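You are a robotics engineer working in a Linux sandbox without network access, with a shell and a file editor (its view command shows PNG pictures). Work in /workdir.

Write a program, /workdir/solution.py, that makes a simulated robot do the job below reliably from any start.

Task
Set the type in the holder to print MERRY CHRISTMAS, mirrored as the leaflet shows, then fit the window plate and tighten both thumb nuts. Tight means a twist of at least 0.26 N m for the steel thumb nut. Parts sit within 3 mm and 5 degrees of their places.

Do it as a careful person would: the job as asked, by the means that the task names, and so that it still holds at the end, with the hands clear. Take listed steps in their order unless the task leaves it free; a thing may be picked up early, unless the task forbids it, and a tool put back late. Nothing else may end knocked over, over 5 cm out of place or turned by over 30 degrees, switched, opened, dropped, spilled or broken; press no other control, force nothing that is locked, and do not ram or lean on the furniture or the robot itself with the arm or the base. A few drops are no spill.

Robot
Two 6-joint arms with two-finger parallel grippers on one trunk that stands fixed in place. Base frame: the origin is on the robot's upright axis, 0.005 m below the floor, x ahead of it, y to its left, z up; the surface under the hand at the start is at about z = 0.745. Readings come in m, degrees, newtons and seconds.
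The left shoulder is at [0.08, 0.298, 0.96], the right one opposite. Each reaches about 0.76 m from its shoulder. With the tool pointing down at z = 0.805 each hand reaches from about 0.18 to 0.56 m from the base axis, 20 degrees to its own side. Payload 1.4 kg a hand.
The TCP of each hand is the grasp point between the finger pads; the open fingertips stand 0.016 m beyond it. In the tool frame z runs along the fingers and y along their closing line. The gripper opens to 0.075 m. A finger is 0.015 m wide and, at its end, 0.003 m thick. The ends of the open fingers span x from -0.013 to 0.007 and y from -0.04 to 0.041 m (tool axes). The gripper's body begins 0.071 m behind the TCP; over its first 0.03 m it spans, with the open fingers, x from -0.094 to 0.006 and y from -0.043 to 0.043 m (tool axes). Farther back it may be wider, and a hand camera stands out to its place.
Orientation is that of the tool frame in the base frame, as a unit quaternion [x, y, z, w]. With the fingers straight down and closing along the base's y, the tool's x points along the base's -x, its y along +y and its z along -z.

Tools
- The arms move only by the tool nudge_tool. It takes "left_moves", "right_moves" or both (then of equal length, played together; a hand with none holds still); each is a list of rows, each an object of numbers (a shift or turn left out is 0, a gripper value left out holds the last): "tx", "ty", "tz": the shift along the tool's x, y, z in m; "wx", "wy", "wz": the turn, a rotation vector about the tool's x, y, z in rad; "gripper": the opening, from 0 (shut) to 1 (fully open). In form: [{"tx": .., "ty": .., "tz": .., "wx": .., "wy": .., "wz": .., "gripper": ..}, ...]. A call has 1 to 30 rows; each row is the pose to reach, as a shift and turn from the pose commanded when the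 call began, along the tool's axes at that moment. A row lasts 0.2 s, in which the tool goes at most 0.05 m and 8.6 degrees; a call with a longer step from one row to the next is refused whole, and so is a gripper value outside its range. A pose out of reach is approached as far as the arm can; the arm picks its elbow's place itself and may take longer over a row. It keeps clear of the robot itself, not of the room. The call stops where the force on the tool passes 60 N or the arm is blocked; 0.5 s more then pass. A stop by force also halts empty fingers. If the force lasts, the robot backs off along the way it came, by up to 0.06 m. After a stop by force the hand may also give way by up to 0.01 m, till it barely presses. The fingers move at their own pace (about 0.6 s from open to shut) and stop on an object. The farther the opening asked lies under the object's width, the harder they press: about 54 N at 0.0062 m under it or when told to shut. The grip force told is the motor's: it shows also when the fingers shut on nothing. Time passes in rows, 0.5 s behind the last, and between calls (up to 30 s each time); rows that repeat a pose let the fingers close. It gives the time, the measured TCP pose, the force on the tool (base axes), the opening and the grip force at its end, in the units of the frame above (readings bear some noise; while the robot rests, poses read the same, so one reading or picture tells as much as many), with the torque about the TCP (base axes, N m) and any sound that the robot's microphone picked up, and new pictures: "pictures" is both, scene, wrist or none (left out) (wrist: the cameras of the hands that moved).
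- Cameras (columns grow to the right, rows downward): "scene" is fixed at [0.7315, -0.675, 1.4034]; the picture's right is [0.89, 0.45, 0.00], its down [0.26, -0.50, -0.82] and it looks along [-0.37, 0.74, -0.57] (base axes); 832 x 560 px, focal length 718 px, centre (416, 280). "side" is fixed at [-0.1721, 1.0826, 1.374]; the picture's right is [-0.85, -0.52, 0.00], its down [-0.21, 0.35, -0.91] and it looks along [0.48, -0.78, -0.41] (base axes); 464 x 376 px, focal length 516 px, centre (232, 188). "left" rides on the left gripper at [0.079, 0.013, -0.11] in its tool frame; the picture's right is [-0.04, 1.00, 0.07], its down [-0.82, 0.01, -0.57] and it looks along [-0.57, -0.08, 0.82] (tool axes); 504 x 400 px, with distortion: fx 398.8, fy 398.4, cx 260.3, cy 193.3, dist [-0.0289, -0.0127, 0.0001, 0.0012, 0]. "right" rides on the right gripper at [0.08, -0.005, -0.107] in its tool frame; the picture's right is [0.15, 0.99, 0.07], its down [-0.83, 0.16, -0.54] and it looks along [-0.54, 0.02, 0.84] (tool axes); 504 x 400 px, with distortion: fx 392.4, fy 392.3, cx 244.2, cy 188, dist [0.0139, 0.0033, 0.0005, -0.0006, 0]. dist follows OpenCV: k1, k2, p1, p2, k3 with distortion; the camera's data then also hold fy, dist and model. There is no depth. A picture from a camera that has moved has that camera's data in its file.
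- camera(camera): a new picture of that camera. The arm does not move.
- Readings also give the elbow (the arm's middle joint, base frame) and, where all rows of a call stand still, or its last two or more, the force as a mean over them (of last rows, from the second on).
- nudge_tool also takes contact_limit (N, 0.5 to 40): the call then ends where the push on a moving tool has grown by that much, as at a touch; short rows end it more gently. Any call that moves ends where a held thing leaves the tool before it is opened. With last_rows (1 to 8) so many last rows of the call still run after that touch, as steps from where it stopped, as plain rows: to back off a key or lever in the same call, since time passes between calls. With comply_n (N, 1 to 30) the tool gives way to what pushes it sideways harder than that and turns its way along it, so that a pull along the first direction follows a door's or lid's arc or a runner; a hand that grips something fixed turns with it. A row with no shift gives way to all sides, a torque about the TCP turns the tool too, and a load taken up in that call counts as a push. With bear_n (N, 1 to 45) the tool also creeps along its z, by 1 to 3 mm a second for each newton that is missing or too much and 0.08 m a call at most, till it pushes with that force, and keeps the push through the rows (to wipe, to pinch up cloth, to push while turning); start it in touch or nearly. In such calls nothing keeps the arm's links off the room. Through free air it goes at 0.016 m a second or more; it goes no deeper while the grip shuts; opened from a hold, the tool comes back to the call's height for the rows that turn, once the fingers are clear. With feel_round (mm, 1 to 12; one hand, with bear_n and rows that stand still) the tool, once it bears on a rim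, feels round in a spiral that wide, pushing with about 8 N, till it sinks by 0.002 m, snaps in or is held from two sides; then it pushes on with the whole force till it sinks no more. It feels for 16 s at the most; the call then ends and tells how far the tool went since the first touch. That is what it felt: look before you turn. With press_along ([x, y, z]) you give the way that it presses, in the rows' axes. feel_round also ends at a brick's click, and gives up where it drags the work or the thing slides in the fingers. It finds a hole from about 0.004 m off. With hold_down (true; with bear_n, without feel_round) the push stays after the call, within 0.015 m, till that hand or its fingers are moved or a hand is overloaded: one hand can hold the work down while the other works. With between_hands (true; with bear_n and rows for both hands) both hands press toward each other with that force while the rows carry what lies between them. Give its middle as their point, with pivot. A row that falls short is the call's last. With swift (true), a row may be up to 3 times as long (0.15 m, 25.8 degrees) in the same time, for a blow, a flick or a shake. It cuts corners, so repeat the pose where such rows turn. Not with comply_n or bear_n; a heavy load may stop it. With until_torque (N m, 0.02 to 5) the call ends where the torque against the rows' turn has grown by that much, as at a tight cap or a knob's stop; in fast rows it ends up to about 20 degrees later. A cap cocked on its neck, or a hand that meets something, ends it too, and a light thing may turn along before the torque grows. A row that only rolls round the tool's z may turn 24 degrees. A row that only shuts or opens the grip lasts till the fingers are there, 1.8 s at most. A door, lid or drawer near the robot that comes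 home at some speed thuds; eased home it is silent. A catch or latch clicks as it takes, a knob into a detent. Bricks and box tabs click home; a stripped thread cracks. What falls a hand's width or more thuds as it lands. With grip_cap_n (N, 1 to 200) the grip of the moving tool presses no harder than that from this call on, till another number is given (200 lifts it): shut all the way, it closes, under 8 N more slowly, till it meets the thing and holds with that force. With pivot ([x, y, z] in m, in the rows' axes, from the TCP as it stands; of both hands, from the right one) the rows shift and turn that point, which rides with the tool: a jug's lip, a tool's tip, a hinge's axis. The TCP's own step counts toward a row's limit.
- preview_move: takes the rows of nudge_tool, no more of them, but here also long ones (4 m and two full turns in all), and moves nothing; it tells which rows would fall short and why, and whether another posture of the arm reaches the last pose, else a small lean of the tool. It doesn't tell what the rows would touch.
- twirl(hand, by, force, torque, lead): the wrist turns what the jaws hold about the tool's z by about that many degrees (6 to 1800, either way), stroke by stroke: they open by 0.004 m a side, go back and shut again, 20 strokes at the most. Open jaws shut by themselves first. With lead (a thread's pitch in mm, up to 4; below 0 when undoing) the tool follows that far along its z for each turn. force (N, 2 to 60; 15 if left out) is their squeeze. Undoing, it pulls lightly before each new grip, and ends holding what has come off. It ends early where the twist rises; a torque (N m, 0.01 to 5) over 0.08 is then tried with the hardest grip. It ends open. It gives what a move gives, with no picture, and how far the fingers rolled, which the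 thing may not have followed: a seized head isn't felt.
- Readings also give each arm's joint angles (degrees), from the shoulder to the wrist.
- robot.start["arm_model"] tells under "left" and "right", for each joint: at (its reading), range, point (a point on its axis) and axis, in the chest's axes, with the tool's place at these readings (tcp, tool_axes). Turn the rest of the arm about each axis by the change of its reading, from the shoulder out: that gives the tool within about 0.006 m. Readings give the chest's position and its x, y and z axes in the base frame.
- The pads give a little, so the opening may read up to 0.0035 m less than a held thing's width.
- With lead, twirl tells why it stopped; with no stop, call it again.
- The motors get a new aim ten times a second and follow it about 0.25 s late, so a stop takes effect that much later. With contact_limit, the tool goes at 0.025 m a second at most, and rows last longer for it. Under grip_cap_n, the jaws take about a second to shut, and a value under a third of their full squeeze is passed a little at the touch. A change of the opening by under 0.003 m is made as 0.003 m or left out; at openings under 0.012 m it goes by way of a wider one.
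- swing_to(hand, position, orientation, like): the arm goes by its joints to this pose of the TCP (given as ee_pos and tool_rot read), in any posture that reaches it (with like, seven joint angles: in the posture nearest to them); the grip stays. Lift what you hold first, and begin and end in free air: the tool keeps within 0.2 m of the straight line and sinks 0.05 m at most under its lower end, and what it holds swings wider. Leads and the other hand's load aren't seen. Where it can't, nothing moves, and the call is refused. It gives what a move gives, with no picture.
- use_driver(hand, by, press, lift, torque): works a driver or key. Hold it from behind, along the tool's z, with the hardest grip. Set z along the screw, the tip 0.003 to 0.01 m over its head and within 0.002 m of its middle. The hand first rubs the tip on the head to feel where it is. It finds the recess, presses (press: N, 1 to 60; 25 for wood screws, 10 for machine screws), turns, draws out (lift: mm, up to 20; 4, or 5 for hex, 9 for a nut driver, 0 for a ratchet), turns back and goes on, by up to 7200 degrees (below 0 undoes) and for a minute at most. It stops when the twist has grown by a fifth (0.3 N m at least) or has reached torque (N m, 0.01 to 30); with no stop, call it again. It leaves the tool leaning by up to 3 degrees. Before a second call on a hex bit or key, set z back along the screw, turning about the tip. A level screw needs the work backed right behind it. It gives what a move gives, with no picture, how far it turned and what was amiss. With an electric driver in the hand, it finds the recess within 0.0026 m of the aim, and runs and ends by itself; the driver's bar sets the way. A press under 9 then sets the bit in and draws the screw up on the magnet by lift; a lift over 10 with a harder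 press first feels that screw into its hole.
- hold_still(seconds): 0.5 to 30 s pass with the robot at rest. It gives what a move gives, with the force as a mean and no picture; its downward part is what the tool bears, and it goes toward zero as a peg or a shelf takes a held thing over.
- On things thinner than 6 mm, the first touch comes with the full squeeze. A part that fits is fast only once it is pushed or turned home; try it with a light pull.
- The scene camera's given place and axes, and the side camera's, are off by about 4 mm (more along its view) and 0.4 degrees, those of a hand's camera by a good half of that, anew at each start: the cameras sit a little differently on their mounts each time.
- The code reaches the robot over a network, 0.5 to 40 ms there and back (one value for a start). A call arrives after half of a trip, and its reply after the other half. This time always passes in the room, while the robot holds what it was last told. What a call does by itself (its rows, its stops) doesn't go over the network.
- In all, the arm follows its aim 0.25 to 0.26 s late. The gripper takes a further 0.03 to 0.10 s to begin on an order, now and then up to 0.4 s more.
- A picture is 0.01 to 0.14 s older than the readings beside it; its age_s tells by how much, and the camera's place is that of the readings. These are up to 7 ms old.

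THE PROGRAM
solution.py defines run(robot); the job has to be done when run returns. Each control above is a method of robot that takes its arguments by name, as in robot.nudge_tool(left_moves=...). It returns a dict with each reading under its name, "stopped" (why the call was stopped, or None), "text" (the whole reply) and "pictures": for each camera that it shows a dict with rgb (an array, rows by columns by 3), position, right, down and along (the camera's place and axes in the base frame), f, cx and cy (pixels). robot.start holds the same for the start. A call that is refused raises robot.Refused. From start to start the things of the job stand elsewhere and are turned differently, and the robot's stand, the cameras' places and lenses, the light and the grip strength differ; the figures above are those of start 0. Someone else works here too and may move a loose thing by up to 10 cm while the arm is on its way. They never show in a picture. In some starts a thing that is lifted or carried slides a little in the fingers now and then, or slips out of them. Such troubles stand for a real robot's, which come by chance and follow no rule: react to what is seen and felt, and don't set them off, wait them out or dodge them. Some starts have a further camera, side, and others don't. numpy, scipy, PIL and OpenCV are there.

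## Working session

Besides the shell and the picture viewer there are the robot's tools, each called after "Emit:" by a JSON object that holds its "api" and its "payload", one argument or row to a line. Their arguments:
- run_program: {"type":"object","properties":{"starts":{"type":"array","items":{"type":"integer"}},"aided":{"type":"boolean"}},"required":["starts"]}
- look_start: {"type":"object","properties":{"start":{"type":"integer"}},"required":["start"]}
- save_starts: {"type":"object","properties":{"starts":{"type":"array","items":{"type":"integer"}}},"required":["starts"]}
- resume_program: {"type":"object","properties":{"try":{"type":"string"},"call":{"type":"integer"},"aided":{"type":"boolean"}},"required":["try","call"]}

Start 0 reads:
clock: 0.0
left_ee_pos: [0.2867, 0.2721, 1.018]
left_tool_rot: [0.003, 1.0, -0.001, -0.002]
left_wrist_force: [-0.9, -0.6, -0.4]
left_ft_torque: [-0.01, -0.04, 0.01]
left_gripper_width: 0.0749
left_finger_force: 0.1
left_joint angles: [5.9, 0.6, 0.0, 95.4, 84.2, 89.9, 5.5]
left_elbow: [0.0829, 0.298, 1.2239]
right_ee_pos: [0.2952, -0.4067, 0.9665]
right_tool_rot: [0.006, 1.0, -0.003, -0.012]
right_wrist_force: [0.6, 1.1, 0.0]
right_ft_torque: [-0.02, 0.0, 0.0]
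right_gripper_width: 0.0749
right_finger_force: 0.1
right_joint angles: [-20.6, 7.0, 0.0, 100.4, 73.7, 90.8, -19.9]
right_elbow: [0.1091, -0.3179, 1.2218]
chest position: [-0.0001, 0.0, 0.96]
chest axes: [[1.0, 0.0, 0.0], [0.0, 1.0, 0.0], [0.0, 0.0, 1.0]]
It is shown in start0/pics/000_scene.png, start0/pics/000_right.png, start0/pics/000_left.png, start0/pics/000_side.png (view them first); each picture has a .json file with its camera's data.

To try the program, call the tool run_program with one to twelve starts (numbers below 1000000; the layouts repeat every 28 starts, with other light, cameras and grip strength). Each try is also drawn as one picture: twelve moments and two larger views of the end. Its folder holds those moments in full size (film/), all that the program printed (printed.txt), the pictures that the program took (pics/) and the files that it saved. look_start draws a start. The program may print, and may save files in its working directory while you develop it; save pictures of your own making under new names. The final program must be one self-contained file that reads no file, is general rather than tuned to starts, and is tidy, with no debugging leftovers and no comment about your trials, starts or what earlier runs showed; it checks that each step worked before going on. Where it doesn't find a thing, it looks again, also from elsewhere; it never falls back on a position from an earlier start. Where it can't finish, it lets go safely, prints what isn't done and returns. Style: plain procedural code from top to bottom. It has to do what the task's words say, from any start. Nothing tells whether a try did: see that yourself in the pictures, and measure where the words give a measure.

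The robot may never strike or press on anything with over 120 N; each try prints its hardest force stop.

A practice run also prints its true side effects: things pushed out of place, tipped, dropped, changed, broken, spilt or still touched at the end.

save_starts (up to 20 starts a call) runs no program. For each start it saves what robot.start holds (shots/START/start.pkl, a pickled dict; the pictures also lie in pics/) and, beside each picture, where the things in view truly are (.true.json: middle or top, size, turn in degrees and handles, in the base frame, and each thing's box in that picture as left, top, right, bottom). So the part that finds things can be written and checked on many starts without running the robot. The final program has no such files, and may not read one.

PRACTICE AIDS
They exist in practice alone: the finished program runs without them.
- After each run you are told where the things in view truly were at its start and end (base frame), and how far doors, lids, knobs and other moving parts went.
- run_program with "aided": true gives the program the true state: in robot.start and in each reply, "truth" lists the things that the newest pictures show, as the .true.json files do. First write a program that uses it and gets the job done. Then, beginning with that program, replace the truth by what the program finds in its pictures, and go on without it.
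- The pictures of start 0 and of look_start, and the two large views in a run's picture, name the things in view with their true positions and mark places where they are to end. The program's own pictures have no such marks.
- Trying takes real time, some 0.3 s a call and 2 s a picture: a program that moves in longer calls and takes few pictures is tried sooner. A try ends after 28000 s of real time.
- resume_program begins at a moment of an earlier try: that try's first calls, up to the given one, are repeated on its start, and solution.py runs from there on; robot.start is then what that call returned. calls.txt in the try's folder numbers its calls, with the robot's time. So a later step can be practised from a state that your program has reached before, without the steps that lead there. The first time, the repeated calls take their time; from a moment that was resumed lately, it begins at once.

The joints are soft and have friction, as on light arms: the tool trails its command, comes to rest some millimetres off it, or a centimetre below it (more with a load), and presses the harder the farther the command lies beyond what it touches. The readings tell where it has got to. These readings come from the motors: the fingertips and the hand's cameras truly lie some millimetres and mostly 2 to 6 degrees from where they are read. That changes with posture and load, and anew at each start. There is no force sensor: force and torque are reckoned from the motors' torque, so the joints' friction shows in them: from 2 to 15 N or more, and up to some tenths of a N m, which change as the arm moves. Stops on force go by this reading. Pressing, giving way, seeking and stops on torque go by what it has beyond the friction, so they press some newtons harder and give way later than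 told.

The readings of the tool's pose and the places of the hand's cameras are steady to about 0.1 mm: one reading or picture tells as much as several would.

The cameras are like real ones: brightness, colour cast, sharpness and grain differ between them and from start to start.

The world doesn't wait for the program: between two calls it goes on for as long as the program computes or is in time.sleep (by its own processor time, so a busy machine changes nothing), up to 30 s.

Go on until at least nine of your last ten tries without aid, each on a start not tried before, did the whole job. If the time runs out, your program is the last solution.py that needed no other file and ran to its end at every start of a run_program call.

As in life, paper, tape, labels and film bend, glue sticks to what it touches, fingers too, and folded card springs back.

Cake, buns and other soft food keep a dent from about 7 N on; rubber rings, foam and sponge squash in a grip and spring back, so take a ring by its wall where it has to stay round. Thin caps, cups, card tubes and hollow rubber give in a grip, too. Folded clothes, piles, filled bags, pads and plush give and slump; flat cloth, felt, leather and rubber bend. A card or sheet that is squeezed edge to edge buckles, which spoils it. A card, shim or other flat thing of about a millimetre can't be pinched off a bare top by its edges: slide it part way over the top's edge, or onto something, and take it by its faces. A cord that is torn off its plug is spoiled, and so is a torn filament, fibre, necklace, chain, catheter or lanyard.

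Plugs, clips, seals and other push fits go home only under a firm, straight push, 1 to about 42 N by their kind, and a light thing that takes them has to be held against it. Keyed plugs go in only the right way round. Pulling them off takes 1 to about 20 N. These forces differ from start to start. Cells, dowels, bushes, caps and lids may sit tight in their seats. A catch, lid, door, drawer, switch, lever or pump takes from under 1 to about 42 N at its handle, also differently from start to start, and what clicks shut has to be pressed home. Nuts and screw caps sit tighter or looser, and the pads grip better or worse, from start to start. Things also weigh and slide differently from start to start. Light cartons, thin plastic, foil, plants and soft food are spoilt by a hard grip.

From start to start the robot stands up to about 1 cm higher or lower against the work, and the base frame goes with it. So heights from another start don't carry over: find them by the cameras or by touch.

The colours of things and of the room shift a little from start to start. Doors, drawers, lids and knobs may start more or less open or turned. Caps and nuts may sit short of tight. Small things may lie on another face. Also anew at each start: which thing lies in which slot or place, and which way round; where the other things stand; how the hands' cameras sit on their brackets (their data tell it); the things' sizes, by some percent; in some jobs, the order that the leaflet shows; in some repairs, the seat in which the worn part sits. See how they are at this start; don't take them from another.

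```bash
cd /workdir; ls -laR . | head -50; cat start0/pics/*.json; nproc; free -g; python3 -V
```

```text
.:
total 16
drwxr-xr-x  4 agent agent 4096 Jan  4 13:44 .
drwxr-xr-x 22 root  root  4096 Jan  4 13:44 ..
drwxr-xr-x  2 agent agent 4096 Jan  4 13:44 pics
drwxr-xr-x  3 agent agent 4096 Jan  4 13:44 start0

./pics:
total 8
drwxr-xr-x 2 agent agent 4096 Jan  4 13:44 .
drwxr-xr-x 4 agent agent 4096 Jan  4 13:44 ..

./start0:
total 12
drwxr-xr-x 3 agent agent 4096 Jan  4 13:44 .
drwxr-xr-x 4 agent agent 4096 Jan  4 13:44 ..
drwxr-xr-x 2 agent agent 4096 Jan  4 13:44 pics

./start0/pics:
total 1488
drwxr-xr-x 2 agent agent   4096 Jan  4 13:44 .
drwxr-xr-x 3 agent agent   4096 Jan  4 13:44 ..
-rw-r--r-- 1 agent agent    278 Jan  1  1970 000_left.json
-rw-r--r-- 1 agent agent 280151 Jan  1  1970 000_left.png
-rw-r--r-- 1 agent agent    276 Jan  1  1970 000_right.json
-rw-r--r-- 1 agent agent 208122 Jan  1  1970 000_right.png
-rw-r--r-- 1 agent agent    197 Jan  1  1970 000_scene.json
-rw-r--r-- 1 agent agent 710514 Jan  1  1970 000_scene.png
-rw-r--r-- 1 agent agent    199 Jan  1  1970 000_side.json
-rw-r--r-- 1 agent agent 293627 Jan  1  1970 000_side.png
{"position": [0.2082, 0.2846, 1.1287], "right": [0.0475, 0.9962, -0.0734], "down": [0.8248, 0.0023, 0.5655], "along": [0.5635, -0.0875, -0.8215], "f": 398.8, "cx": 260.3, "cy": 193.3, "fy": 398.4, "dist": [-0.0289, -0.0127, 0.0001, 0.0012, 0], "model": "radial", "age_s": 0.032}{"position": [0.2186, -0.4111, 1.0758], "right": [-0.134, 0.9886, -0.068], "down": [0.8421, 0.1497, 0.5181], "along": [0.5223, 0.0121, -0.8526], "f": 392.4, "cx": 244.2, "cy": 188.0, "fy": 392.3, "dist": [0.0139, 0.0033, 0.0005, -0.0006, 0], "model": "radial", "age_s": 0.035}{"position": [0.7315, -0.675, 1.4034], "right": [0.8922, 0.4517, 0.0], "down":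 [0.2556, -0.5049, -0.8245], "along": [-0.3724, 0.7356, -0.5659], "f": 718.2, "cx": 416.0, "cy": 280.0, "age_s": 0.043}{"position": [-0.1721, 1.0826, 1.374], "right": [-0.8519, -0.5237, 0.0], "down": [-0.2149, 0.3495, -0.9119], "along": [0.4776, -0.7769, -0.4103], "f": 516.5, "cx": 232.0, "cy": 188.0, "age_s": 0.037}2
               total        used        free      shared  buff/cache   available
Mem:               3           0           3           0           0           3
Swap:              0           0           0
Python 3.13.15
```

View /workdir/start0/pics/000_scene.png

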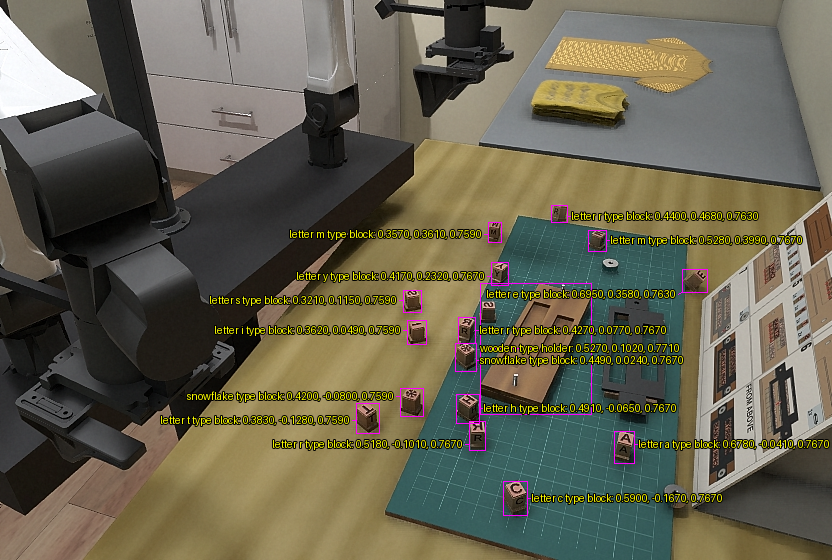

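View /workdir/start0/pics/000_right.png

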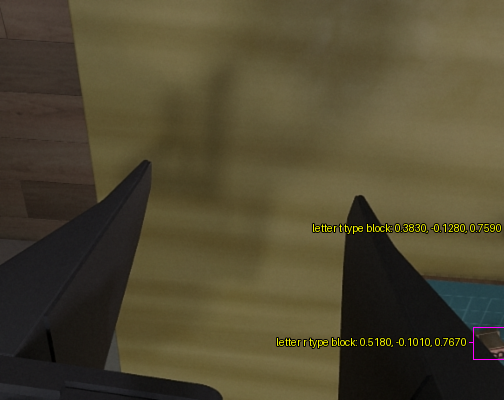

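View /workdir/start0/pics/000_left.png

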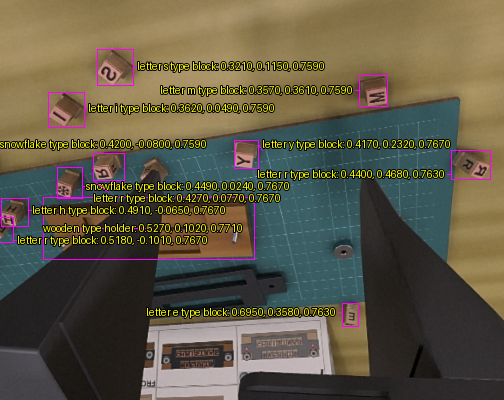

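View /workdir/start0/pics/000_side.png

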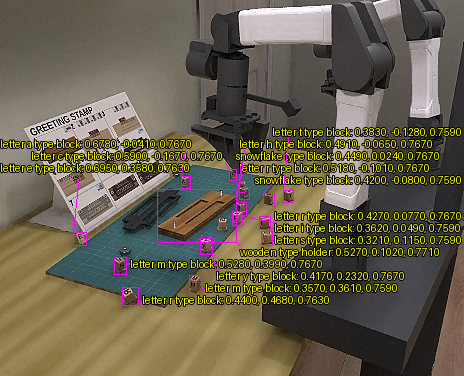

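Emit:
{"api": "save_starts", "payload": {
  "starts": [0,1,2,3,4,5,6,7,8,9,10,11,12,13,14,15,16,17,18,19]
}}

```text
shots/0: start.pkl, pics/000_scene.true.json, pics/000_right.true.json, pics/000_left.true.json, pics/000_side.true.json
shots/1: start.pkl, pics/000_scene.true.json, pics/000_right.true.json, pics/000_left.true.json, pics/000_side.true.json
shots/2: start.pkl, pics/000_scene.true.json, pics/000_right.true.json, pics/000_left.true.json, pics/000_side.true.json
shots/3: start.pkl, pics/000_scene.true.json, pics/000_right.true.json, pics/000_left.true.json, pics/000_side.true.json
shots/4: start.pkl, pics/000_scene.true.json, pics/000_right.true.json, pics/000_left.true.json, pics/000_side.true.json
shots/5: start.pkl, pics/000_scene.true.json, pics/000_right.true.json, pics/000_left.true.json, pics/000_side.true.json
shots/6: start.pkl, pics/000_scene.true.json, pics/000_right.true.json, pics/000_left.true.json, pics/000_side.true.json
shots/7: start.pkl, pics/000_scene.true.json, pics/000_right.true.json, pics/000_left.true.json, pics/000_side.true.json
shots/8: start.pkl, pics/000_scene.true.json, pics/000_right.true.json, pics/000_left.true.json, pics/000_side.true.json
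shots/9: start.pkl, pics/000_scene.true.json, pics/000_right.true.json, pics/000_left.true.json, pics/000_side.true.json
shots/10: start.pkl, pics/000_scene.true.json, pics/000_right.true.json, pics/000_left.true.json, pics/000_side.true.json
shots/11: start.pkl, pics/000_scene.true.json, pics/000_right.true.json, pics/000_left.true.json, pics/000_side.true.json
shots/12: start.pkl, pics/000_scene.true.json, pics/000_right.true.json, pics/000_left.true.json, pics/000_side.true.json
shots/13: start.pkl, pics/000_scene.true.json, pics/000_right.true.json, pics/000_left.true.json, pics/000_side.true.json
shots/14: start.pkl, pics/000_scene.true.json, pics/000_right.true.json, pics/000_left.true.json, pics/000_side.true.json
shots/15: start.pkl, pics/000_scene.true.json, pics/000_right.true.json, pics/000_left.true.json, pics/000_side.true.json
shots/16: start.pkl, pics/000_scene.true.json, pics/000_right.true.json, pics/000_left.true.json, pics/000_side.true.json
shots/17: start.pkl, pics/000_scene.true.json, pics/000_right.true.json, pics/000_left.true.json, pics/000_side.true.json
shots/18: start.pkl, pics/000_scene.true.json, pics/000_right.true.json, pics/000_left.true.json, pics/000_side.true.json
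shots/19: start.pkl, pics/000_scene.true.json, pics/000_right.true.json, pics/000_left.true.json, pics/000_side.true.json
```

Emit:
{"api": "save_starts", "payload": {
  "starts": [20,21,22,23,24,25,26,27]
}}

```text
shots/20: start.pkl, pics/000_scene.true.json, pics/000_right.true.json, pics/000_left.true.json, pics/000_side.true.json
shots/21: start.pkl, pics/000_scene.true.json, pics/000_right.true.json, pics/000_left.true.json, pics/000_side.true.json
shots/22: start.pkl, pics/000_scene.true.json, pics/000_right.true.json, pics/000_left.true.json, pics/000_side.true.json
shots/23: start.pkl, pics/000_scene.true.json, pics/000_right.true.json, pics/000_left.true.json, pics/000_side.true.json
shots/24: start.pkl, pics/000_scene.true.json, pics/000_right.true.json, pics/000_left.true.json, pics/000_side.true.json
shots/25: start.pkl, pics/000_scene.true.json, pics/000_right.true.json, pics/000_left.true.json, pics/000_side.true.json
shots/26: start.pkl, pics/000_scene.true.json, pics/000_right.true.json, pics/000_left.true.json, pics/000_side.true.json
shots/27: start.pkl, pics/000_scene.true.json, pics/000_right.true.json, pics/000_left.true.json, pics/000_side.true.json
```

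```bash
cd /workdir; ls -la shots/0 shots/0/pics; python3 -c "
import json,pickle
d=json.load(open('shots/0/pics/000_scene.true.json'))
print(type(d))
if isinstance(d,dict):
  for k,v in d.items():
    if isinstance(v,list):
      print(k)
      for t in v: print('  ',t)
    else: print(k,v)
else:
  for t in d: print(t)
s=pickle.load(open('shots/0/start.pkl','rb'))
for k,v in s.items():
  if k!='pictures': print(k,':',v)
for k,v in s['pictures'].items(): print(k,{a:(b if a!='rgb' else b.shape) for a,b in v.items()})
"; pip list 2>/dev/null; which gcc g++ cc clang
```

```text
shots/0:
total 3076
drwxr-xr-x  3 agent agent    4096 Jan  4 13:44 .
drwxr-xr-x 30 agent agent    4096 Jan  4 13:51 ..
drwxr-xr-x  2 agent agent    4096 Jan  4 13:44 pics
-rw-r--r--  1 agent agent 3136043 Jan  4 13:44 start.pkl

shots/0/pics:
total 1484
drwxr-xr-x 2 agent agent   4096 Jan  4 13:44 .
drwxr-xr-x 3 agent agent   4096 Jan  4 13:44 ..
-rw-r--r-- 1 agent agent    278 Jan  1  1970 000_left.json
-rw-r--r-- 1 agent agent 266516 Jan  1  1970 000_left.png
-rw-r--r-- 1 agent agent   2796 Jan  1  1970 000_left.true.json
-rw-r--r-- 1 agent agent    276 Jan  1  1970 000_right.json
-rw-r--r-- 1 agent agent 218726 Jan  1  1970 000_right.png
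-rw-r--r-- 1 agent agent   2524 Jan  1  1970 000_right.true.json
-rw-r--r-- 1 agent agent    197 Jan  1  1970 000_scene.json
-rw-r--r-- 1 agent agent 703337 Jan  1  1970 000_scene.png
-rw-r--r-- 1 agent agent   2930 Jan  1  1970 000_scene.true.json
-rw-r--r-- 1 agent agent    199 Jan  1  1970 000_side.json
-rw-r--r-- 1 agent agent 281099 Jan  1  1970 000_side.png
-rw-r--r-- 1 agent agent   2928 Jan  1  1970 000_side.true.json
<class 'dict'>
time_s 0.0
things
   {'name': 'wooden type holder', 'centre': [0.527, 0.102, 0.771], 'size': [0.251, 0.081, 0.037], 'yaw': -88.0, 'tilt': 0, 'foot_top_z': [0.753, 0.789], 'box': [480, 283, 591, 414]}
   {'name': 'snowflake type block', 'centre': [0.42, -0.08, 0.759], 'size': [0.016, 0.024, 0.028], 'yaw': -87.0, 'tilt': 0, 'foot_top_z': [0.745, 0.773], 'box': [400, 388, 423, 416]}
   {'name': 'letter m type block', 'centre': [0.528, 0.399, 0.767], 'size': [0.016, 0.024, 0.028], 'yaw': -105.0, 'tilt': 0, 'foot_top_z': [0.753, 0.781], 'box': [588, 230, 606, 251]}
   {'name': 'letter e type block', 'centre': [0.695, 0.358, 0.763], 'size': [0.016, 0.024, 0.028], 'yaw': -103.0, 'tilt': 28, 'foot_top_z': [0.745, 0.781], 'box': [682, 269, 707, 292]}
   {'name': 'letter r type block', 'centre': [0.44, 0.468, 0.763], 'size': [0.016, 0.024, 0.028], 'yaw': -25.0, 'tilt': 21, 'foot_top_z': [0.745, 0.781], 'box': [551, 205, 567, 222]}
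   {'name': 'letter r type block', 'centre': [0.518, -0.101, 0.767], 'size': [0.016, 0.024, 0.028], 'yaw': 28.0, 'tilt': 0, 'foot_top_z': [0.753, 0.781], 'box': [469, 421, 485, 450]}
   {'name': 'letter y type block', 'centre': [0.417, 0.232, 0.767], 'size': [0.016, 0.024, 0.028], 'yaw': 169.0, 'tilt': 0, 'foot_top_z': [0.753, 0.781], 'box': [491, 262, 508, 285]}
   {'name': 'snowflake type block', 'centre': [0.449, 0.024, 0.767], 'size': [0.016, 0.024, 0.028], 'yaw': -116.0, 'tilt': 0, 'foot_top_z': [0.753, 0.781], 'box': [455, 343, 476, 371]}
   {'name': 'letter c type block', 'centre': [0.59, -0.167, 0.767], 'size': [0.016, 0.024, 0.028], 'yaw': -131.0, 'tilt': 0, 'foot_top_z': [0.753, 0.781], 'box': [503, 481, 527, 515]}
   {'name': 'letter h type block', 'centre': [0.491, -0.065, 0.767], 'size': [0.016, 0.024, 0.028], 'yaw': -107.0, 'tilt': 0, 'foot_top_z': [0.753, 0.781], 'box': [456, 394, 479, 423]}
   {'name': 'letter r type block', 'centre': [0.427, 0.077, 0.767], 'size': [0.016, 0.024, 0.028], 'yaw': 3.0, 'tilt': 0, 'foot_top_z': [0.753, 0.781], 'box': [458, 317, 475, 343]}
   {'name': 'letter i type block', 'centre': [0.362, 0.049, 0.759], 'size': [0.016, 0.024, 0.028], 'yaw': 135.0, 'tilt': 0, 'foot_top_z': [0.745, 0.773], 'box': [407, 320, 426, 344]}
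   {'name': 'letter s type block', 'centre': [0.321, 0.115, 0.759], 'size': [0.016, 0.024, 0.028], 'yaw': 134.0, 'tilt': 0, 'foot_top_z': [0.745, 0.773], 'box': [403, 290, 421, 312]}
   {'name': 'letter t type block', 'centre': [0.383, -0.128, 0.759], 'size': [0.016, 0.024, 0.028], 'yaw': -110.0, 'tilt': 0, 'foot_top_z': [0.745, 0.773], 'box': [356, 403, 379, 433]}
   {'name': 'letter m type block', 'centre': [0.357, 0.361, 0.759], 'size': [0.016, 0.024, 0.028], 'yaw': -171.0, 'tilt': 0, 'foot_top_z': [0.745, 0.773], 'box': [488, 222, 501, 242]}
   {'name': 'letter a type block', 'centre': [0.678, -0.041, 0.767], 'size': [0.016, 0.024, 0.028], 'yaw': 6.0, 'tilt': 0, 'foot_top_z': [0.753, 0.781], 'box': [614, 431, 634, 463]}
stopped : None
text : clock: 0.0
left_ee_pos: [0.2867, 0.2721, 1.018]
left_tool_rot: [0.003, 1.0, -0.001, -0.002]
left_wrist_force: [-0.9, -0.6, -0.4]
left_ft_torque: [-0.01, -0.04, 0.01]
left_gripper_width: 0.0749
left_finger_force: 0.1
left_joint angles: [5.9, 0.6, 0.0, 95.4, 84.2, 89.9, 5.5]
left_elbow: [0.0829, 0.298, 1.2239]
right_ee_pos: [0.2952, -0.4067, 0.9665]
right_tool_rot: [0.006, 1.0, -0.003, -0.012]
right_wrist_force: [0.6, 1.1, 0.0]
right_ft_torque: [-0.02, 0.0, 0.0]
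right_gripper_width: 0.0749
right_finger_force: 0.1
right_joint angles: [-20.6, 7.0, 0.0, 100.4, 73.7, 90.8, -19.9]
right_elbow: [0.1091, -0.3179, 1.2218]
chest position: [-0.0001, 0.0, 0.96]
chest axes: [[1.0, 0.0, 0.0], [0.0, 1.0, 0.0], [0.0, 0.0, 1.0]]
clock : 0.0
left_ee_pos : [0.2867, 0.2721, 1.018]
left_tool_rot : [0.003, 1.0, -0.001, -0.002]
left_wrist_force : [-0.9, -0.6, -0.4]
left_ft_torque : [-0.01, -0.04, 0.01]
left_gripper_width : 0.0749
left_finger_force : 0.1
left_joint angles : [5.9, 0.6, 0.0, 95.4, 84.2, 89.9, 5.5]
left_elbow : [0.0829, 0.298, 1.2239]
right_ee_pos : [0.2952, -0.4067, 0.9665]
right_tool_rot : [0.006, 1.0, -0.003, -0.012]
right_wrist_force : [0.6, 1.1, 0.0]
right_ft_torque : [-0.02, 0.0, 0.0]
right_gripper_width : 0.0749
right_finger_force : 0.1
right_joint angles : [-20.6, 7.0, 0.0, 100.4, 73.7, 90.8, -19.9]
right_elbow : [0.1091, -0.3179, 1.2218]
chest position : [-0.0001, 0.0, 0.96]
chest axes : [[1.0, 0.0, 0.0], [0.0, 1.0, 0.0], [0.0, 0.0, 1.0]]
arm_model : {'left': {'at': [5.9, 0.6, 0.0, 95.38, 84.17, 89.92, 5.47], 'range': [[-148.0, 173.0], [-88.0, 118.0], [0.0, 0.0], [2.0, 175.0], [-88.0, 88.0], [2.0, 178.0], [-118.0, 118.0]], 'point': [[0.06, 0.3, -0.0409], [0.0799, 0.2979, 0.0], [0.0799, 0.2979, 0.0], [0.0826, 0.2976, 0.264], [0.3312, 0.2719, 0.2982], [0.3703, 0.2679, 0.224], [0.3309, 0.272, 0.1889]], 'axis': [[0.0, 0.0, -1.0], [0.1028, 0.9947, 0.0], [0.0, 0.0, 0.0], [0.1028, 0.9947, 0.0], [0.1028, 0.9947, 0.0], [0.9947, -0.1028, -0.0026], [0.0027, 0.0012, 1.0]], 'slides': [False, False, False, False, False, False, False], 'tcp': [0.2866, 0.2721, 0.058], 'tool_axes': [[-1.0, 0.0076, 0.0027], [0.0075, 1.0, -0.0012], [-0.0027, -0.0012, -1.0]]}, 'right': {'at': [-20.58, 7.03, 0.0, 100.42, 73.73, 90.8, -19.9], 'range': [[-148.0, 173.0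], [-88.0, 118.0], [0.0, 0.0], [2.0, 175.0], [-88.0, 88.0], [2.0, 178.0], [-118.0, 118.0]], 'point': [[0.06, -0.3, -0.0409], [0.0787, -0.307, 0.0], [0.0787, -0.307, 0.0], [0.109, -0.3184, 0.262], [0.3447, -0.4068, 0.2458], [0.3802, -0.4202, 0.171], [0.3424, -0.4065, 0.1365]], 'axis': [[0.0, 0.0, 1.0], [0.3515, 0.9362, 0.0], [0.0, 0.0, 0.0], [0.3515, 0.9362, 0.0], [0.3515, 0.9362, 0.0], [-0.936, 0.3514, 0.0206], [-0.0242, -0.0058, -0.9997]], 'slides': [False, False, False, False, False, False, False], 'tcp': [0.2952, -0.4068, 0.0066], 'tool_axes': [[-0.9996, 0.0117, 0.0241], [0.0115, 0.9999, -0.0061], [-0.0242, -0.0058, -0.9997]]}}
scene {'position': array([ 0.7315, -0.675 ,  1.4034]), 'right': array([0.8922, 0.4517, 0.    ]), 'down': array([ 0.2556, -0.5049, -0.8245]), 'along': array([-0.3724,  0.7356, -0.5659]), 'f': 718.2, 'cx': 416.0, 'cy': 280.0, 'age_s': 0.043, 'rgb': (560, 832, 3)}
right {'position': array([ 0.2186, -0.4111,  1.0758]), 'right': array([-0.134 ,  0.9886, -0.068 ]), 'down': array([0.8421, 0.1497, 0.5181]), 'along': array([ 0.5223,  0.0121, -0.8526]), 'f': 392.4, 'cx': 244.2, 'cy': 188.0, 'fy': 392.3, 'dist': array([ 0.0139,  0.0033,  0.0005, -0.0006,  0.    ]), 'model': 'radial', 'age_s': 0.035, 'rgb': (400, 504, 3)}
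left {'position': array([0.2082, 0.2846, 1.1287]), 'right': array([ 0.0475,  0.9962, -0.0734]), 'down': array([0.8248, 0.0023, 0.5655]), 'along': array([ 0.5635, -0.0875, -0.8215]), 'f': 398.8, 'cx': 260.3, 'cy': 193.3, 'fy': 398.4, 'dist': array([-0.0289, -0.0127,  0.0001,  0.0012,  0.    ]), 'model': 'radial', 'age_s': 0.032, 'rgb': (400, 504, 3)}
side {'position': array([-0.1721,  1.0826,  1.374 ]), 'right': array([-0.8519, -0.5237,  0.    ]), 'down': array([-0.2149,  0.3495, -0.9119]), 'along': array([ 0.4776, -0.7769, -0.4103]), 'f': 516.5, 'cx': 232.0, 'cy': 188.0, 'age_s': 0.037, 'rgb': (376, 464, 3)}which: no gcc in (/usr/local/sbin:/usr/local/bin:/usr/sbin:/usr/bin:/sbin:/bin)
which: no g++ in (/usr/local/sbin:/usr/local/bin:/usr/sbin:/usr/bin:/sbin:/bin)
which: no cc in (/usr/local/sbin:/usr/local/bin:/usr/sbin:/usr/bin:/sbin:/bin)
which: no clang in (/usr/local/sbin:/usr/local/bin:/usr/sbin:/usr/bin:/sbin:/bin)
```

View /workdir/shots/0/pics/000_scene.png

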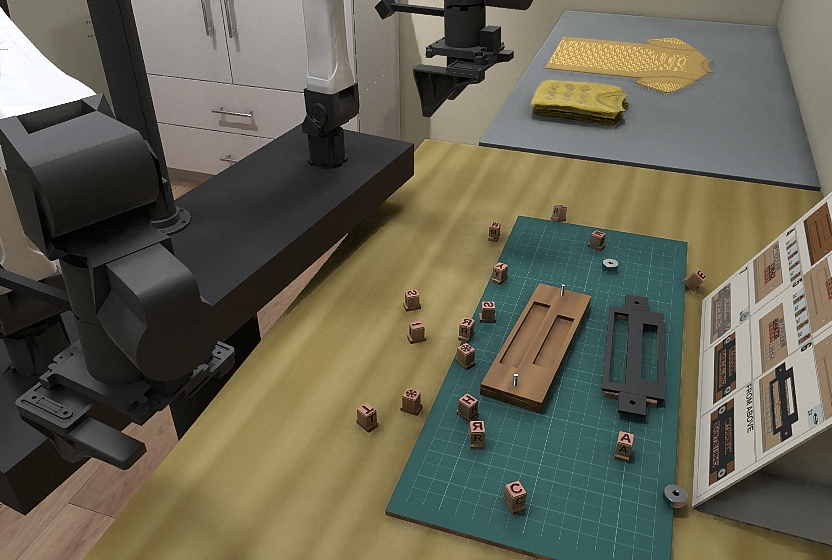

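View /workdir/v/m0.jpg

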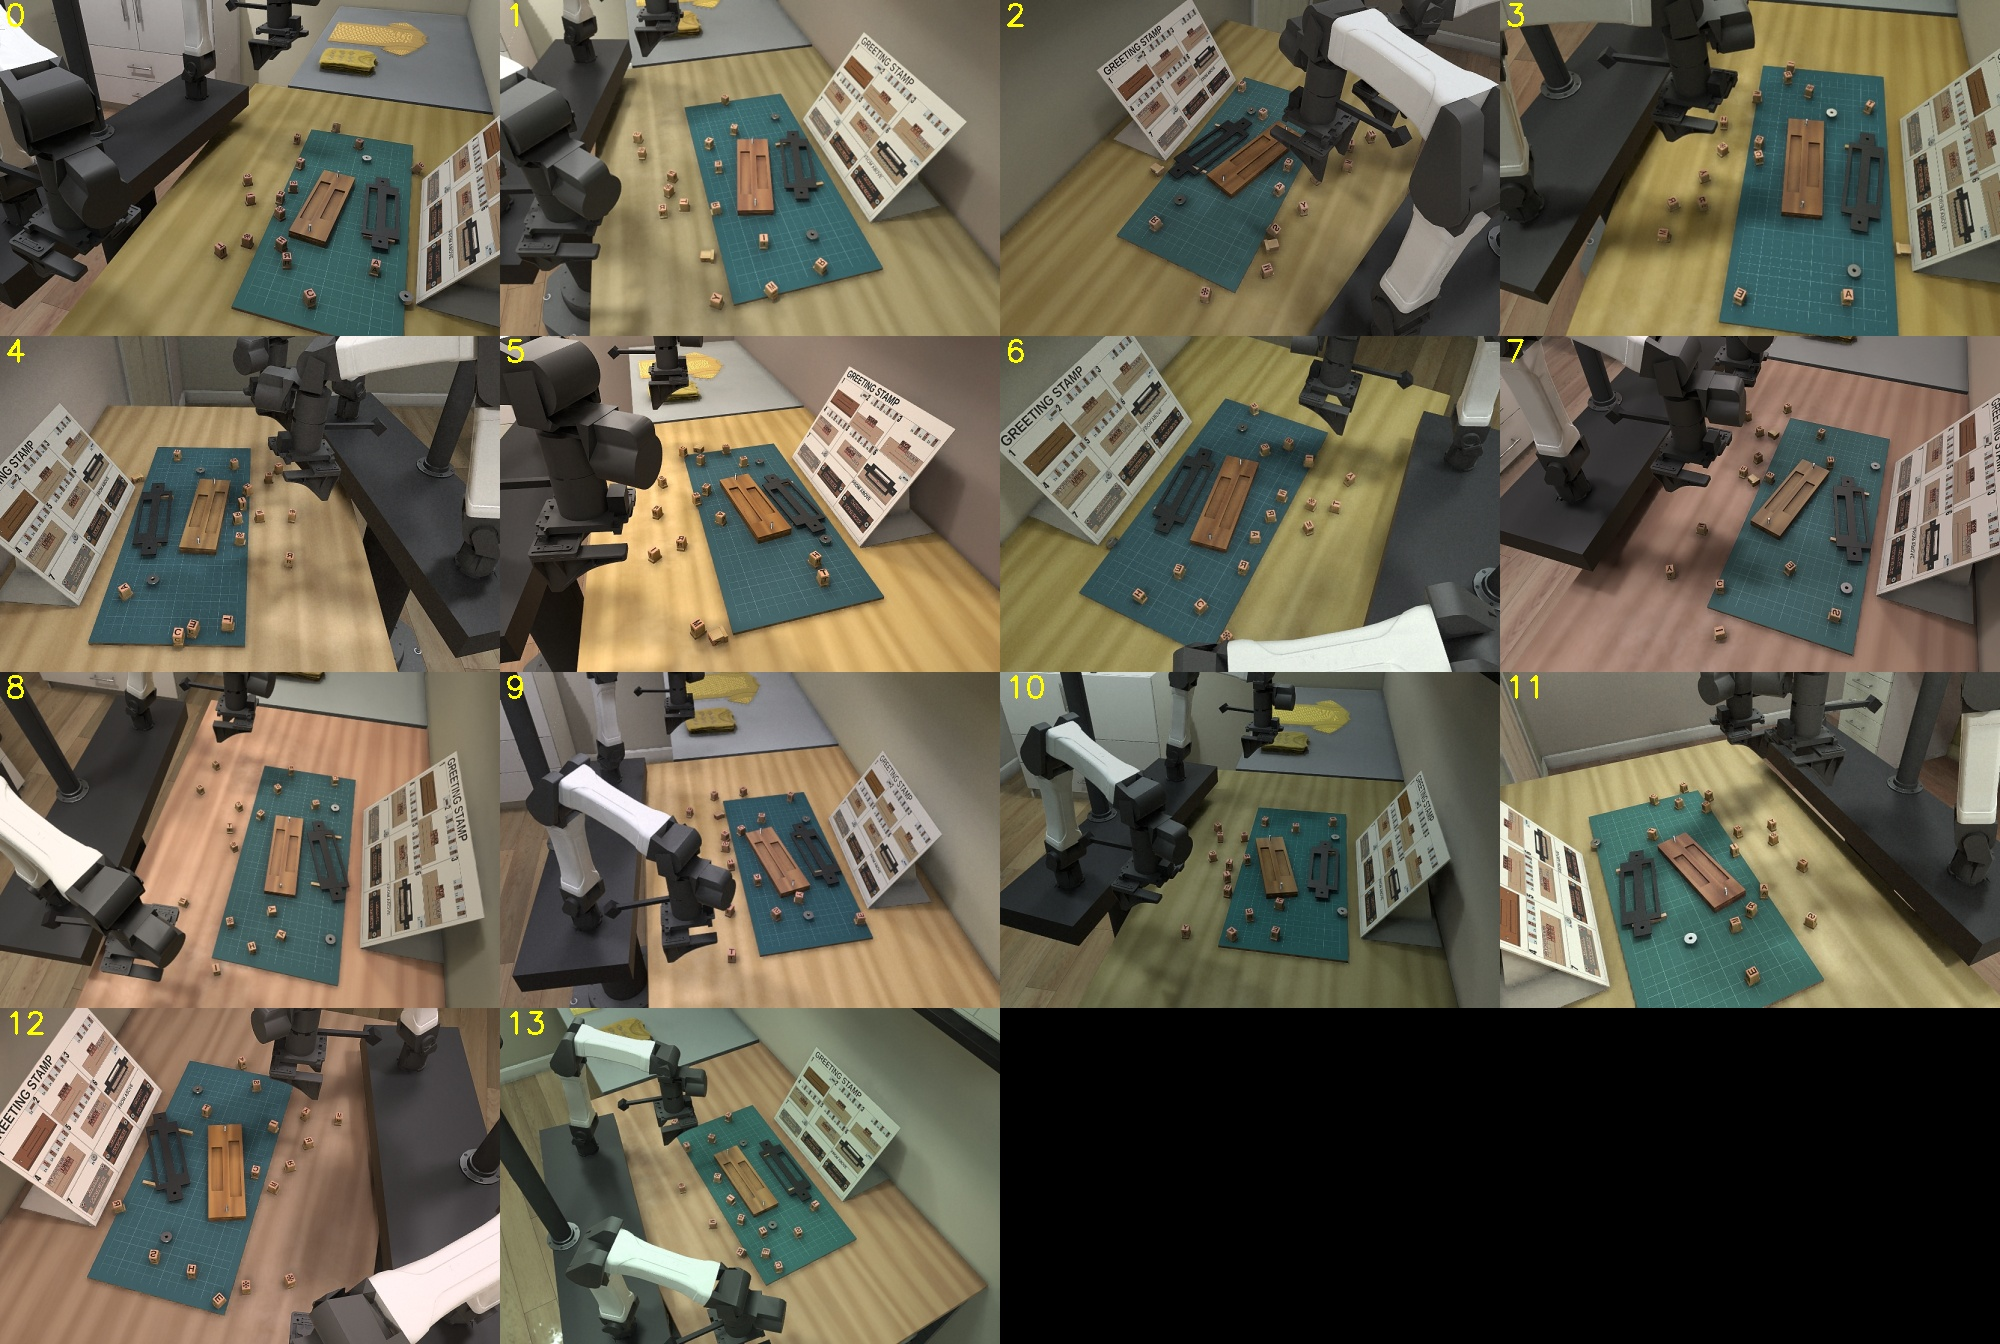

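```bash
cd /workdir; python3 -c "
import json,glob,pickle
for s in range(28):
  T={}
  for f in glob.glob(f'shots/{s}/pics/*.true.json'):
    for t in json.load(open(f))['things']:
      T[(t['name'],tuple(t.get('centre',t.get('top',[]))))]=t
  st=pickle.load(open(f'shots/{s}/start.pkl','rb'))
  h=[t for t in T.values() if 'block' not in t['name']]
  b=[t for t in T.values() if 'block' in t['name']]
  nm=lambda t:t['name'].split()[1].upper() if 'letter' in t['name'] else '*'
  print(s,[(t['name'][:10],t['centre'],t['size'],t['yaw']) for t in h],''.join(sorted(nm(t) for t in b)),set(tuple(t['size']) for t in b if t['tilt']<5), 'x%.2f-%.2f y%.2f-%.2f'%(min(t['centre'][0] for t in b),max(t['centre'][0] for t in b),min(t['centre'][1] for t in b),max(t['centre'][1] for t in b)))
  print('      ',[(nm(t),t['tilt'],t['centre']) for t in b if t['tilt']>2])
"
python3 -c "
import cv2,numpy as np
im=cv2.imread('shots/12/pics/000_scene.png')[0:400,0:300]
im2=cv2.imread('shots/6/pics/000_scene.png')[0:400,0:400]
cv2.imwrite('v/a.png',cv2.resize(np.hstack([im,im2]),None,fx=2.6,fy=2.6,interpolation=cv2.INTER_CUBIC))"
```

```text
0 [('wooden typ', [0.527, 0.102, 0.771], [0.251, 0.081, 0.037], -88.0)] **ACEHIMMRRRSTY {(0.016, 0.024, 0.028)} x0.32-0.69 y-0.17-0.47
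       [('E', 28, [0.695, 0.358, 0.763]), ('R', 21, [0.44, 0.468, 0.763])]
1 [('wooden typ', [0.572, -0.097, 0.759], [0.256, 0.083, 0.037], -89.0)] **ACEHIMMRRRSTY {(0.017, 0.025, 0.029)} x0.25-0.70 y-0.44-0.08
       [('H', 90, [0.471, -0.338, 0.741])]
2 [('wooden typ', [0.534, 0.074, 0.774], [0.277, 0.089, 0.04], -94.0)] **ACEHIMMRRRSTY {(0.018, 0.027, 0.031)} x0.31-0.71 y-0.26-0.43
       [('E', 90, [0.712, 0.269, 0.755]), ('*', 90, [0.344, 0.253, 0.755]), ('S', 22, [0.363, 0.222, 0.765]), ('T', 90, [0.568, -0.258, 0.755])]
3 [('wooden typ', [0.517, 0.015, 0.775], [0.257, 0.083, 0.038], -79.0)] **ACEHIMMRRRSTY {(0.017, 0.025, 0.029)} x0.28-0.66 y-0.31-0.31
       []
4 [('wooden typ', [0.514, -0.075, 0.758], [0.263, 0.085, 0.038], -108.0)] **ACEHIMMRRRSTY {(0.017, 0.025, 0.029)} x0.28-0.71 y-0.35-0.26
       []
5 [('wooden typ', [0.6, -0.038, 0.766], [0.27, 0.087, 0.039], -76.0)] **ACEHIMMRRRSTY {(0.018, 0.026, 0.03)} x0.35-0.70 y-0.41-0.32
       [('Y', 90, [0.473, -0.41, 0.748]), ('R', 90, [0.478, 0.315, 0.748])]
6 [('wooden typ', [0.537, -0.063, 0.766], [0.263, 0.085, 0.038], -85.0)] **ACEHIMMRRRSTY {(0.017, 0.025, 0.029)} x0.28-0.60 y-0.38-0.24
       []
7 [('wooden typ', [0.49, -0.079, 0.756], [0.249, 0.08, 0.036], -107.0)] **ACEHIMMRRRSTY {(0.016, 0.024, 0.028)} x0.29-0.56 y-0.46-0.27
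       [('*', 90, [0.381, 0.146, 0.739]), ('T', 90, [0.38, -0.046, 0.739])]
8 [('wooden typ', [0.558, -0.045, 0.761], [0.251, 0.081, 0.037], -90.0)] **ACEHIMMRRRSTY {(0.016, 0.024, 0.028)} x0.27-0.69 y-0.38-0.27
       []
9 [('wooden typ', [0.556, -0.048, 0.765], [0.278, 0.09, 0.041], -76.0)] **ACEHIMMRRRSTY {(0.018, 0.027, 0.031)} x0.31-0.74 y-0.37-0.33
       [('*', 90, [0.404, 0.205, 0.746])]
10 [('wooden typ', [0.496, 0.056, 0.761], [0.271, 0.088, 0.04], -66.0)] **ACEHIMMRRRSTY {(0.018, 0.026, 0.03)} x0.25-0.62 y-0.27-0.34
       []
11 [('wooden typ', [0.506, -0.019, 0.769], [0.252, 0.081, 0.037], -76.0)] **ACEHIMMRRRSTY {(0.016, 0.024, 0.028)} x0.28-0.58 y-0.38-0.28
       []
12 [('wooden typ', [0.497, -0.027, 0.772], [0.255, 0.082, 0.037], -84.0)] **ACEHIMMRRRSTY {(0.017, 0.025, 0.028)} x0.23-0.73 y-0.38-0.28
       []
13 [('wooden typ', [0.51, 0.087, 0.771], [0.274, 0.089, 0.04], -80.0)] **ACEHIMMRRRSTY {(0.018, 0.026, 0.031)} x0.31-0.68 y-0.24-0.43
       [('R', 22, [0.411, -0.159, 0.761])]
14 [('wooden typ', [0.506, 0.086, 0.76], [0.275, 0.089, 0.04], -90.0)] **ACEHIMMRRRSTY {(0.018, 0.026, 0.031)} x0.24-0.63 y-0.27-0.43
       [('M', 90, [0.456, -0.265, 0.741])]
15 [('wooden typ', [0.464, 0.126, 0.77], [0.245, 0.079, 0.036], -70.0)] **ACEHIMMRRRSTY {(0.016, 0.024, 0.027)} x0.21-0.65 y-0.25-0.43
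       [('E', 99, [0.653, 0.337, 0.756])]
16 [('wooden typ', [0.489, -0.03, 0.758], [0.272, 0.088, 0.04], -86.0)] **ACEHIMMRRRSTY {(0.018, 0.026, 0.03)} x0.23-0.64 y-0.32-0.33
       [('R', 19, [0.509, 0.328, 0.749])]
17 [('wooden typ', [0.588, -0.067, 0.773], [0.257, 0.083, 0.038], -81.0)] **ACEHIMMRRRSTY {(0.017, 0.025, 0.029)} x0.26-0.68 y-0.23-0.28
       [('Y', 17, [0.44, -0.047, 0.763])]
18 [('wooden typ', [0.587, -0.007, 0.757], [0.256, 0.083, 0.037], -86.0)] **ACEHIMMRRRSTY {(0.017, 0.025, 0.029)} x0.34-0.74 y-0.34-0.21
       [('*', 90, [0.416, 0.208, 0.739])]
19 [('wooden typ', [0.511, 0.008, 0.762], [0.248, 0.08, 0.036], -79.0)] **ACEHIMMRRRSTY {(0.016, 0.024, 0.028)} x0.23-0.59 y-0.34-0.25
       [('M', 19, [0.468, -0.318, 0.753])]
20 [('wooden typ', [0.566, -0.152, 0.77], [0.249, 0.08, 0.036], -98.0)] **ACEHIMMRRRSTY {(0.016, 0.024, 0.028)} x0.35-0.74 y-0.49-0.16
       [('*', 90, [0.417, 0.015, 0.752]), ('M', 99, [0.392, -0.256, 0.754])]
21 [('wooden typ', [0.542, -0.008, 0.76], [0.257, 0.083, 0.038], -76.0)] **ACEHIMMRRRSTY {(0.017, 0.025, 0.029)} x0.28-0.73 y-0.40-0.24
       [('R', 90, [0.465, -0.23, 0.742]), ('H', 99, [0.538, -0.402, 0.745]), ('R', 99, [0.389, 0.022, 0.745]), ('T', 99, [0.42, -0.119, 0.745])]
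22 [('wooden typ', [0.565, -0.162, 0.758], [0.261, 0.084, 0.038], -88.0)] **ACEHIMMRRRSTY {(0.017, 0.025, 0.029)} x0.34-0.67 y-0.44-0.23
       []
23 [('wooden typ', [0.524, 0.083, 0.764], [0.255, 0.082, 0.037], -93.0)] **ACEHIMMRRRSTY {(0.017, 0.025, 0.028)} x0.26-0.62 y-0.26-0.43
       [('H', 99, [0.36, 0.117, 0.749]), ('T', 99, [0.364, 0.041, 0.749])]
24 [('wooden typ', [0.517, -0.001, 0.766], [0.274, 0.089, 0.04], -97.0)] **ACEHIMMRRRSTY {(0.018, 0.026, 0.031)} x0.35-0.77 y-0.38-0.36
       [('R', 90, [0.394, 0.048, 0.747]), ('R', 99, [0.406, -0.383, 0.75])]
25 [('wooden typ', [0.467, -0.178, 0.775], [0.25, 0.081, 0.037], -85.0)] **ACEHIMMRRRSTY {(0.016, 0.024, 0.028)} x0.19-0.63 y-0.47-0.19
       [('*', 90, [0.38, 0.131, 0.758]), ('M', 90, [0.361, -0.052, 0.758])]
26 [('wooden typ', [0.516, -0.025, 0.774], [0.24, 0.078, 0.035], -117.0)] **ACEHIMMRRRSTY {(0.016, 0.023, 0.027)} x0.29-0.70 y-0.34-0.29
       [('*', 90, [0.412, 0.18, 0.757])]
27 [('wooden typ', [0.495, 0.003, 0.759], [0.271, 0.088, 0.04], -93.0)] **ACEHIMMRRRSTY {(0.018, 0.026, 0.03)} x0.21-0.59 y-0.30-0.32
       []
```

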